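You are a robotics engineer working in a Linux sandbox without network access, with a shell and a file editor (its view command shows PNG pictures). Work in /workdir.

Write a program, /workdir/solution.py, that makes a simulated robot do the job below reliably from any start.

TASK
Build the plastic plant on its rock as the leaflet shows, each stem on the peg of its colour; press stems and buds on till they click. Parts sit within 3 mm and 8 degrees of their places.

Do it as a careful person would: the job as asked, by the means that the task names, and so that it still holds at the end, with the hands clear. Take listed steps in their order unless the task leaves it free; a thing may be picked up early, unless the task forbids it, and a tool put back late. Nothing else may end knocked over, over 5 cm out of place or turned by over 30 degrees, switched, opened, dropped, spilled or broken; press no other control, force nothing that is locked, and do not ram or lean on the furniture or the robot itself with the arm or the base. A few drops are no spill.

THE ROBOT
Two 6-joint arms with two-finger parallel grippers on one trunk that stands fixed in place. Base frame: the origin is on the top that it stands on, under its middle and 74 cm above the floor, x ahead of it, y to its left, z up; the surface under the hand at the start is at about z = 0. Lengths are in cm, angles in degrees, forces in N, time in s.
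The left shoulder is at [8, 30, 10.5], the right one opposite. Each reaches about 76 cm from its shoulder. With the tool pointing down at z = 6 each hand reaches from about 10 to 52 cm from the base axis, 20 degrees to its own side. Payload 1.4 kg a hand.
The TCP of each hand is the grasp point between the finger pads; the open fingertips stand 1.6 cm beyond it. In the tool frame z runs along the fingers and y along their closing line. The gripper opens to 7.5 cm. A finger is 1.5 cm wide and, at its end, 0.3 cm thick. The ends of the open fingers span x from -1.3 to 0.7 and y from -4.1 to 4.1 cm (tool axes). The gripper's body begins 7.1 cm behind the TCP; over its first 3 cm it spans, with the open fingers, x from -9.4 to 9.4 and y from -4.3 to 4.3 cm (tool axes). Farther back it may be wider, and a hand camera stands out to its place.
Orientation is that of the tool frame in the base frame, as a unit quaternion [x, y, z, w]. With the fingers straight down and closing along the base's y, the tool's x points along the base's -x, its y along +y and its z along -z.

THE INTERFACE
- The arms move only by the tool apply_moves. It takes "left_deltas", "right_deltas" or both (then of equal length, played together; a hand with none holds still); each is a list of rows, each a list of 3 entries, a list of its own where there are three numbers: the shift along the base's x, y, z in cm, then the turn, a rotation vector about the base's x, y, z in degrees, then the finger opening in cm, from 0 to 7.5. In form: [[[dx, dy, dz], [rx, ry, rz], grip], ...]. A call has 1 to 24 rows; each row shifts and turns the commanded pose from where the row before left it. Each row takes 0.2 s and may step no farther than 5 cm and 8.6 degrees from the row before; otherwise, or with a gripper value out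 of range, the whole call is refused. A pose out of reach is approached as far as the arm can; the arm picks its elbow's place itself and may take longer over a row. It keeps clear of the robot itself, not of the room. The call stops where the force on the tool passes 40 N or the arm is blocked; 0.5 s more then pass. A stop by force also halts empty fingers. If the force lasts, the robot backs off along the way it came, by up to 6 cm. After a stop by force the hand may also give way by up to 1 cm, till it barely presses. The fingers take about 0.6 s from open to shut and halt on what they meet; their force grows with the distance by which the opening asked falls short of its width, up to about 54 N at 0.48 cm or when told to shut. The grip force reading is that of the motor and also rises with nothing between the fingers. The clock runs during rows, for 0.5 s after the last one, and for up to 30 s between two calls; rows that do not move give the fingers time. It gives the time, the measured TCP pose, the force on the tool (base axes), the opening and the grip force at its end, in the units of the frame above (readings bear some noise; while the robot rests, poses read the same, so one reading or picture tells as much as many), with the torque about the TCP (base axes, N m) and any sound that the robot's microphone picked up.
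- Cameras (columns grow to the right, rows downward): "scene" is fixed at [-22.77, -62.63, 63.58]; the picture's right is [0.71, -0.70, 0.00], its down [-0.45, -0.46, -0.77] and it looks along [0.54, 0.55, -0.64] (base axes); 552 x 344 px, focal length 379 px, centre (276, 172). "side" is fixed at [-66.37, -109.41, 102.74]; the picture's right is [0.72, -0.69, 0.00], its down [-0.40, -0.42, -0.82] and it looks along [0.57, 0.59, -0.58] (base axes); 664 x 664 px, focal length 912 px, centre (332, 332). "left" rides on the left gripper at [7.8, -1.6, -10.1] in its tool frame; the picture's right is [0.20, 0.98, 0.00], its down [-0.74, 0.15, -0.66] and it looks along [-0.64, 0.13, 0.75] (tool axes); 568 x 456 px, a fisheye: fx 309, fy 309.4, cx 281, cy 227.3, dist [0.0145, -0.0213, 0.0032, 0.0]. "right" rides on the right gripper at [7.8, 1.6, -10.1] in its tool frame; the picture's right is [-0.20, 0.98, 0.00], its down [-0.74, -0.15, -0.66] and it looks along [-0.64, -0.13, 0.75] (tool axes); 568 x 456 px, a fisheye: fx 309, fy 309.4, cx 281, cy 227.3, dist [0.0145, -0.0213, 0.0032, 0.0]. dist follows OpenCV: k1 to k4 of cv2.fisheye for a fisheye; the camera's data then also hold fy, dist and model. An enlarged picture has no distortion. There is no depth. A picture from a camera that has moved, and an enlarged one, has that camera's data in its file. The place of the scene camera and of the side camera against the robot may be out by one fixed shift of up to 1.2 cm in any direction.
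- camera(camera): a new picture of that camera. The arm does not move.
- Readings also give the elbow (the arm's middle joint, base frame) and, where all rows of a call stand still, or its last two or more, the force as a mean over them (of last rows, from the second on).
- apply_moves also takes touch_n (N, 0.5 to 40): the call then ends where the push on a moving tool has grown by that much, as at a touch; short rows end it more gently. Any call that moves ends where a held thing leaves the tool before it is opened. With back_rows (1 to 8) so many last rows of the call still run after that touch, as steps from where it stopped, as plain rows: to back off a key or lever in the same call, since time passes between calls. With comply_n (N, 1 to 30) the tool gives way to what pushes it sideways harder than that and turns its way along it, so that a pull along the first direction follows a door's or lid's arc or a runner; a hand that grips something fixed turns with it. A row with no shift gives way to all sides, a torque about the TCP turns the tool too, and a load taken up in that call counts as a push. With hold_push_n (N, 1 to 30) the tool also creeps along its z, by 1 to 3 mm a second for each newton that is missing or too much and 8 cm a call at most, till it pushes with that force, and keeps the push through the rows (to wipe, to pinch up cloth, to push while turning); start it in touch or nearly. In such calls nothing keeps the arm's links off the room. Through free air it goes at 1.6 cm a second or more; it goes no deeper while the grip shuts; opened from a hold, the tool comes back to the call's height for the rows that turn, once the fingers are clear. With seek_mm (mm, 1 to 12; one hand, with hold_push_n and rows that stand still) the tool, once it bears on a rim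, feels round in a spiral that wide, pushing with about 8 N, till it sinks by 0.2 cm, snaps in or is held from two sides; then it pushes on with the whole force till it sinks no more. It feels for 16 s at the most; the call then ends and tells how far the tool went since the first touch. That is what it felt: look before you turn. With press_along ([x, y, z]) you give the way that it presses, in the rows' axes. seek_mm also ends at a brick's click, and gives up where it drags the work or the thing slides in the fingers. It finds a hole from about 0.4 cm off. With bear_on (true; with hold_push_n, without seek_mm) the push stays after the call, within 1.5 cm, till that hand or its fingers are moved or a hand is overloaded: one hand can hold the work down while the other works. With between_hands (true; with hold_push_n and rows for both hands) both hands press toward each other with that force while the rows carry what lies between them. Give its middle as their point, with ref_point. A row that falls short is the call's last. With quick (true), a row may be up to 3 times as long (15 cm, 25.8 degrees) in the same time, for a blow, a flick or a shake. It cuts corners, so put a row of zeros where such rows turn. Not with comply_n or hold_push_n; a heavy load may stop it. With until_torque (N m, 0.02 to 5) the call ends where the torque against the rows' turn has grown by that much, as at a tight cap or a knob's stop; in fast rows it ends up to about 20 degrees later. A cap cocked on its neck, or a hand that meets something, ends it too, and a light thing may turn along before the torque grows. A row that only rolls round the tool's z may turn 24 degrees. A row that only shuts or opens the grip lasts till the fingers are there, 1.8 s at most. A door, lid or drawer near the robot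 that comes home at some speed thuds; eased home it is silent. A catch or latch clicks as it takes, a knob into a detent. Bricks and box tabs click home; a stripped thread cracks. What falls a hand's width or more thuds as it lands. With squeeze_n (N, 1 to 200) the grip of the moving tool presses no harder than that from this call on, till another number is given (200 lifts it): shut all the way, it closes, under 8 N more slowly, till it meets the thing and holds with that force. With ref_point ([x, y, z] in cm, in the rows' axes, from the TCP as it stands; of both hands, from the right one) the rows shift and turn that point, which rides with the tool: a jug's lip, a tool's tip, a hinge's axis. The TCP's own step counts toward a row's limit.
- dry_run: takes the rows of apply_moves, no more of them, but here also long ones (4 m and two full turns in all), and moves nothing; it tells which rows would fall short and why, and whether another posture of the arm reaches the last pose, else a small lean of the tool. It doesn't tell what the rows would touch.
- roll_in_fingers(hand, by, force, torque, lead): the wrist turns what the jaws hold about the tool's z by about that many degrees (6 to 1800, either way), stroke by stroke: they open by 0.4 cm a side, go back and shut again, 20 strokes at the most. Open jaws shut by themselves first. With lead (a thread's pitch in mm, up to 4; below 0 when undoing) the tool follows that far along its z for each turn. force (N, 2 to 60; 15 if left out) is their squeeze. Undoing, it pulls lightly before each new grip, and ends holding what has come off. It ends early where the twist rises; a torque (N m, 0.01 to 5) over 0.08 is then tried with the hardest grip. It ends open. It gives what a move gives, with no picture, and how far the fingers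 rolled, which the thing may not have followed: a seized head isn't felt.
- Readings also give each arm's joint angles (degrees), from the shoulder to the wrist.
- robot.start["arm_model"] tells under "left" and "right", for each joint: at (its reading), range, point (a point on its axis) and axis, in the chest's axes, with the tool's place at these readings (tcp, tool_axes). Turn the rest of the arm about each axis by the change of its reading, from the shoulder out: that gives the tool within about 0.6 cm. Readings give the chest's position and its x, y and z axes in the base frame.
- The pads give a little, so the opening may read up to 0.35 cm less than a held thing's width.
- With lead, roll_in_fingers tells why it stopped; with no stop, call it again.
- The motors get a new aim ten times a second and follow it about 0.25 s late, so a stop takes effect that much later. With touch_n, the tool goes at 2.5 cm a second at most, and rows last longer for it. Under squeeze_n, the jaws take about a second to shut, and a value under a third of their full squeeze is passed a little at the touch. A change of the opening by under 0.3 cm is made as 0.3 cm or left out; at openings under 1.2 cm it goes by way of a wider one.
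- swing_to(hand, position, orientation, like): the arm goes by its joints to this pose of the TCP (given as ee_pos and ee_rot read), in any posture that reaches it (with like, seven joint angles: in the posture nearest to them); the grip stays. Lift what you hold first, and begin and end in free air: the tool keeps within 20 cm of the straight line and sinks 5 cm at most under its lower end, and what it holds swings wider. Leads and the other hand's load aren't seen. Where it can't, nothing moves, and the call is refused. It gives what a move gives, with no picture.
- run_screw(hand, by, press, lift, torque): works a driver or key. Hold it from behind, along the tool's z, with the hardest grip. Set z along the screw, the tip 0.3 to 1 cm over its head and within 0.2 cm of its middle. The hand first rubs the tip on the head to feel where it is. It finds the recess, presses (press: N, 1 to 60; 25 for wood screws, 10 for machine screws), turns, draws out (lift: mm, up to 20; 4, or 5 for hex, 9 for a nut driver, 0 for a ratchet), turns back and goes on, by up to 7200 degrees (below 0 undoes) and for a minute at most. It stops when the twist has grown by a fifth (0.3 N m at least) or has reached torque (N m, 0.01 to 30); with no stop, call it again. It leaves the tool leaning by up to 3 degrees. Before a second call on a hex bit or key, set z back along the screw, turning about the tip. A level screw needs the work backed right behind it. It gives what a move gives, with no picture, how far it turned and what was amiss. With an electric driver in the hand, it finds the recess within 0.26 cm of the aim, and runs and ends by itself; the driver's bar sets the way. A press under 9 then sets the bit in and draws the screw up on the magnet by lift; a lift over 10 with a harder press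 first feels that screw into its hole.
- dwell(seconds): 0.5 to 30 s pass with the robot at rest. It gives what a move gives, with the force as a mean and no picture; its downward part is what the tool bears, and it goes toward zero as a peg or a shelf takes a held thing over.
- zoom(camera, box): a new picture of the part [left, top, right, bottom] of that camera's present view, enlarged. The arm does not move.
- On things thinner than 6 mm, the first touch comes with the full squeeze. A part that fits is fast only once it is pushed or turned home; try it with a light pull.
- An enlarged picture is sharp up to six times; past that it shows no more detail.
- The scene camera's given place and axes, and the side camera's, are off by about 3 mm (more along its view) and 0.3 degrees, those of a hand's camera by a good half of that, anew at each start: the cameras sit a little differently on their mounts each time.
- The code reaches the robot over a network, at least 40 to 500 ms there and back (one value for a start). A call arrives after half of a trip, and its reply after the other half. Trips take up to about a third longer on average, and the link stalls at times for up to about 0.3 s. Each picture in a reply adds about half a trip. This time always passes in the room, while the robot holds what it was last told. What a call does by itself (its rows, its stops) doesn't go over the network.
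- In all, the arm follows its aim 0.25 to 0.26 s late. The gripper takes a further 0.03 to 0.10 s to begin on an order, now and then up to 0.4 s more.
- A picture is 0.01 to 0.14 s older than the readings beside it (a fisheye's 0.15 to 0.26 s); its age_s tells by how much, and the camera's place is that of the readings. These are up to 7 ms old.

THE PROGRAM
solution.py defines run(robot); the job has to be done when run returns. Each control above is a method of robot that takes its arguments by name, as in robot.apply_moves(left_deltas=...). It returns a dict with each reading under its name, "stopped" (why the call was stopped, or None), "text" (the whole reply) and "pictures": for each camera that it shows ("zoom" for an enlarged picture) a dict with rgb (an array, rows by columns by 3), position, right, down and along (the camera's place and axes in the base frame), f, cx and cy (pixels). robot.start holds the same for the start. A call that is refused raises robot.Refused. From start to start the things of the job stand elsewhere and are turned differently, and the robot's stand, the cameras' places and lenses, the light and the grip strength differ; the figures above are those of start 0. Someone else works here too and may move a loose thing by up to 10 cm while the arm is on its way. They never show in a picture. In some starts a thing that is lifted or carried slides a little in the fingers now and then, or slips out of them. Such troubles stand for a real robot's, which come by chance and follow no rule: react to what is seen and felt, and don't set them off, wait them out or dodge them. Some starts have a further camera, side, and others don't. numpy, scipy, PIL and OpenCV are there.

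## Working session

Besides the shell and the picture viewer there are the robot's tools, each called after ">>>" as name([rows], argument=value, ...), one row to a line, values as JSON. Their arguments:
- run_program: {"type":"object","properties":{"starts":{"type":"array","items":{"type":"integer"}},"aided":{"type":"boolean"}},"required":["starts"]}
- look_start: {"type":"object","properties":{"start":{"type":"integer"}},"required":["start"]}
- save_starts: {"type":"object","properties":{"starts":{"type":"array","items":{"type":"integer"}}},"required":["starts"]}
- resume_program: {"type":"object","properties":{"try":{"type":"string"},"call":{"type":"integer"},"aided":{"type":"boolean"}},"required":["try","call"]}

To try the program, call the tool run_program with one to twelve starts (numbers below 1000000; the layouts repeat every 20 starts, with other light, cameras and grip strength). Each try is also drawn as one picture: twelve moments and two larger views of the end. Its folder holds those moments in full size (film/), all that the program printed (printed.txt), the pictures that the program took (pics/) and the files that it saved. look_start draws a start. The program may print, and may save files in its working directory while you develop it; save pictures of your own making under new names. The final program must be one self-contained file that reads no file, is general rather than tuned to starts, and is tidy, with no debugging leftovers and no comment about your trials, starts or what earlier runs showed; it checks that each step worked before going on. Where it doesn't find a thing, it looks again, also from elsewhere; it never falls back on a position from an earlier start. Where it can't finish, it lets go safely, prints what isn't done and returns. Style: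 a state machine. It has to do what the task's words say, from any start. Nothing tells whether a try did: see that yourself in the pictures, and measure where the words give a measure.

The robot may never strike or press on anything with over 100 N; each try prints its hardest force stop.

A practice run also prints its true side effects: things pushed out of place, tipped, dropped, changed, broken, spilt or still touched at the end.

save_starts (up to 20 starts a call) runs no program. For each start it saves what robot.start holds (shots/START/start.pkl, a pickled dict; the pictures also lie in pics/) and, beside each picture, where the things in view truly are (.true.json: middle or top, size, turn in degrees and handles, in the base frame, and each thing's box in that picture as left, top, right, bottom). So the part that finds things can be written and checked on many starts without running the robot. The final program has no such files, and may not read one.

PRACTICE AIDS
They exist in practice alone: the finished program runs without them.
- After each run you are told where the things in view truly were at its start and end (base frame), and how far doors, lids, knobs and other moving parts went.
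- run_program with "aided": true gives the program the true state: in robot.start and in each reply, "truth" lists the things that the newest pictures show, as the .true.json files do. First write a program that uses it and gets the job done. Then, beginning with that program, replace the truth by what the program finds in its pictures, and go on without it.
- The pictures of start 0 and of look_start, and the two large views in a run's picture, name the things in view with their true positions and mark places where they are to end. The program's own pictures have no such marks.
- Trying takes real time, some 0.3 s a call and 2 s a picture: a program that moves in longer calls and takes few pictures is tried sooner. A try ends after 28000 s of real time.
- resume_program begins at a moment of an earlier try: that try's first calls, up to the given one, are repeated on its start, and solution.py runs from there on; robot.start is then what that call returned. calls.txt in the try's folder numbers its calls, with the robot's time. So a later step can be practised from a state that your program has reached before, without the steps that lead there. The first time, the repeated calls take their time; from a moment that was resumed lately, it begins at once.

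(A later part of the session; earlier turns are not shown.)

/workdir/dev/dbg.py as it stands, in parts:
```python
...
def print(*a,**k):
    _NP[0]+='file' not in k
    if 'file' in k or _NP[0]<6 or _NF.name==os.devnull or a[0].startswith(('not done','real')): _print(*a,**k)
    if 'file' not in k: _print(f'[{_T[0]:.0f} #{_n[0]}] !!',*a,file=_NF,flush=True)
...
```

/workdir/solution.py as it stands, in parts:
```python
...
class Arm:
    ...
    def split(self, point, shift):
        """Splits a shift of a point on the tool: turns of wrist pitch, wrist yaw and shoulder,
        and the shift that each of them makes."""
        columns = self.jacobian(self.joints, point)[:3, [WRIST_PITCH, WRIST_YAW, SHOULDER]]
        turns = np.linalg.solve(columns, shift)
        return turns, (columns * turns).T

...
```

View /workdir/tmp/m.png

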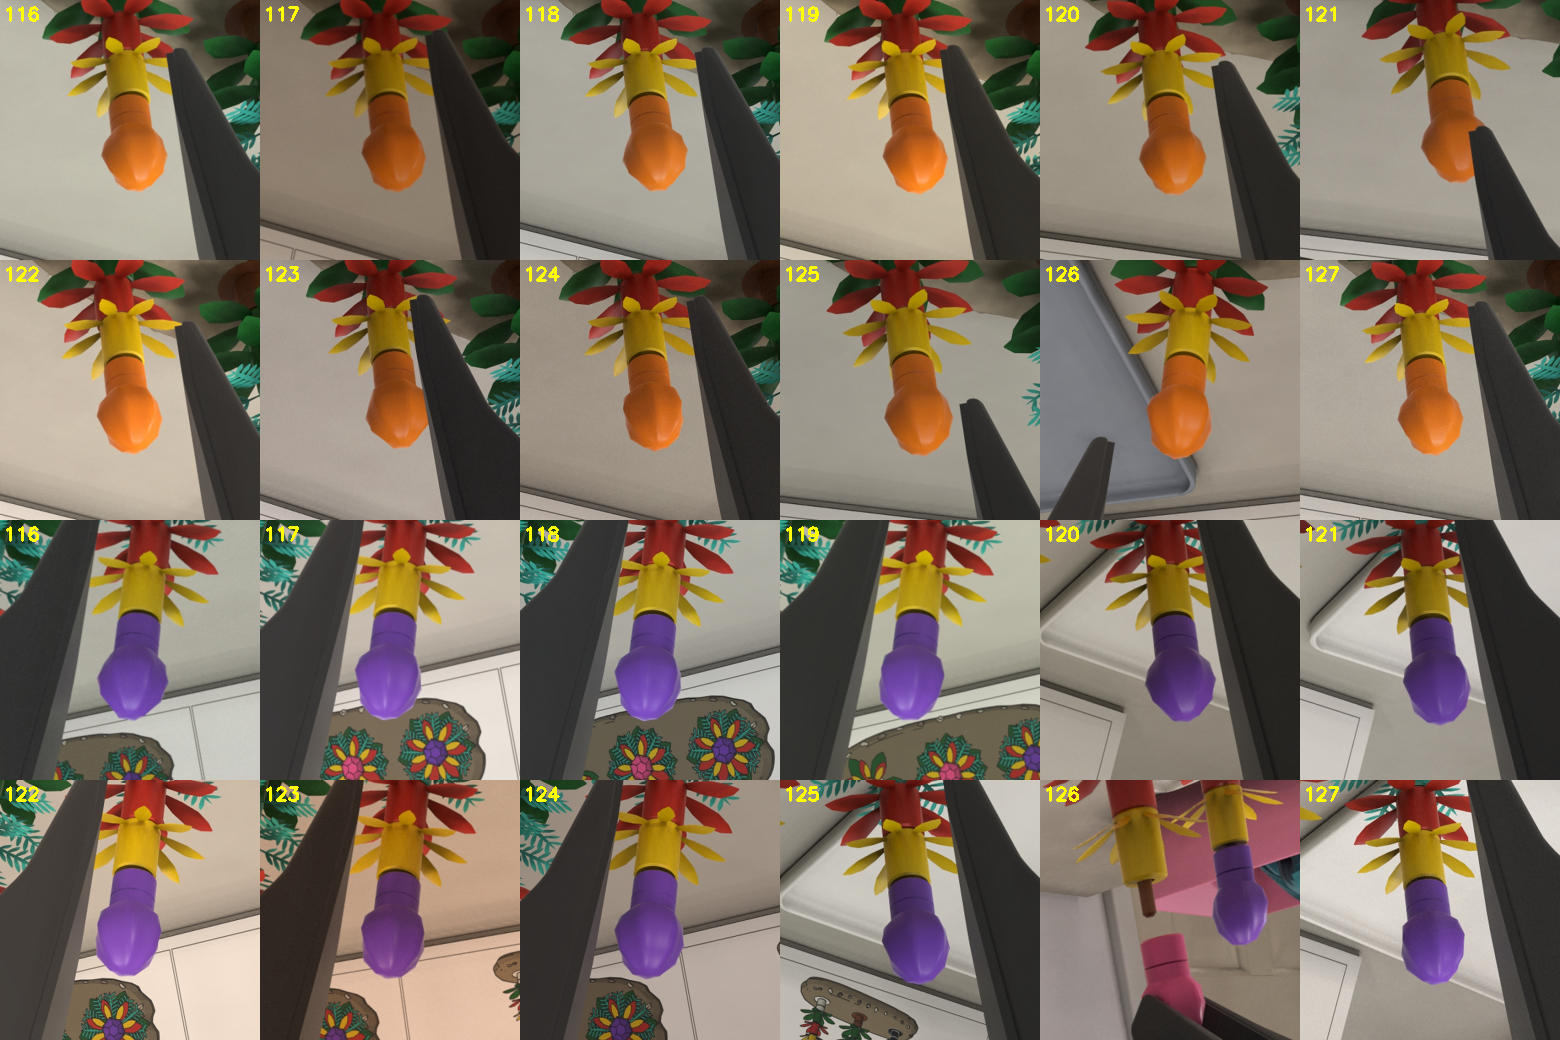

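```bash
cd /workdir; python3 - <<'E'
import glob,cv2,numpy as np,os
ims=[]
for s in (121,122,124):
    d=f'runs/050_start{s}'
    fs=sorted((int(os.path.basename(f).split('_')[0]),f) for f in glob.glob(d+'/pics/*.png'))
    wide=[i for i,(n,f) in enumerate(fs) if 'zoom' not in f and n>0]
    later=[i for a,i in zip(wide,wide[1:]) if fs[i][0]-fs[a][0]>40]
    print(s,[fs[i][0] for i in wide],[fs[i][0] for i in later])
    for i in later[:1]:
        for n,f in fs[i-4:i+2]:
            im=cv2.resize(cv2.imread(f),(300,300),interpolation=cv2.INTER_AREA); cv2.putText(im,f'{s} #{n}',(3,20),0,.6,(0,255,255),2); ims.append(im)
cv2.imwrite('tmp/m.png',np.vstack([np.hstack(ims[i:i+6]) for i in range(0,len(ims),6)]))
E
cmp solution.py runs/050_start127/solution.py && echo identical; grep -n -i -E "trial|start [0-9]|run [0-9]|debug|TODO" solution.py
```

```text
121 [7, 27, 52, 70, 84, 94, 105, 111, 117, 123, 129, 338, 351, 358, 366, 377, 383] [338]
122 [7, 22, 39, 47, 54, 61, 65, 73, 82, 105, 130, 147, 156, 161, 169] []
124 [7, 25, 46, 54, 61, 71, 79, 89] []
identical
1402:        for trial in np.linspace(0, max(0, most), 6)[1:]:
1403:            q = arm.solve(arm.tool.shifted(-UP * trial))
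1406:            depth = trial
```

View /workdir/tmp/m.png

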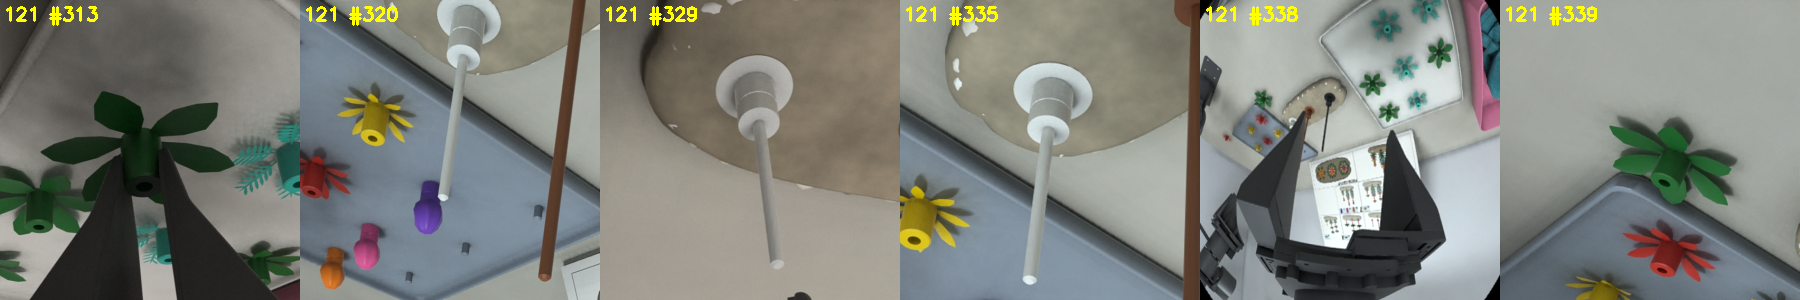

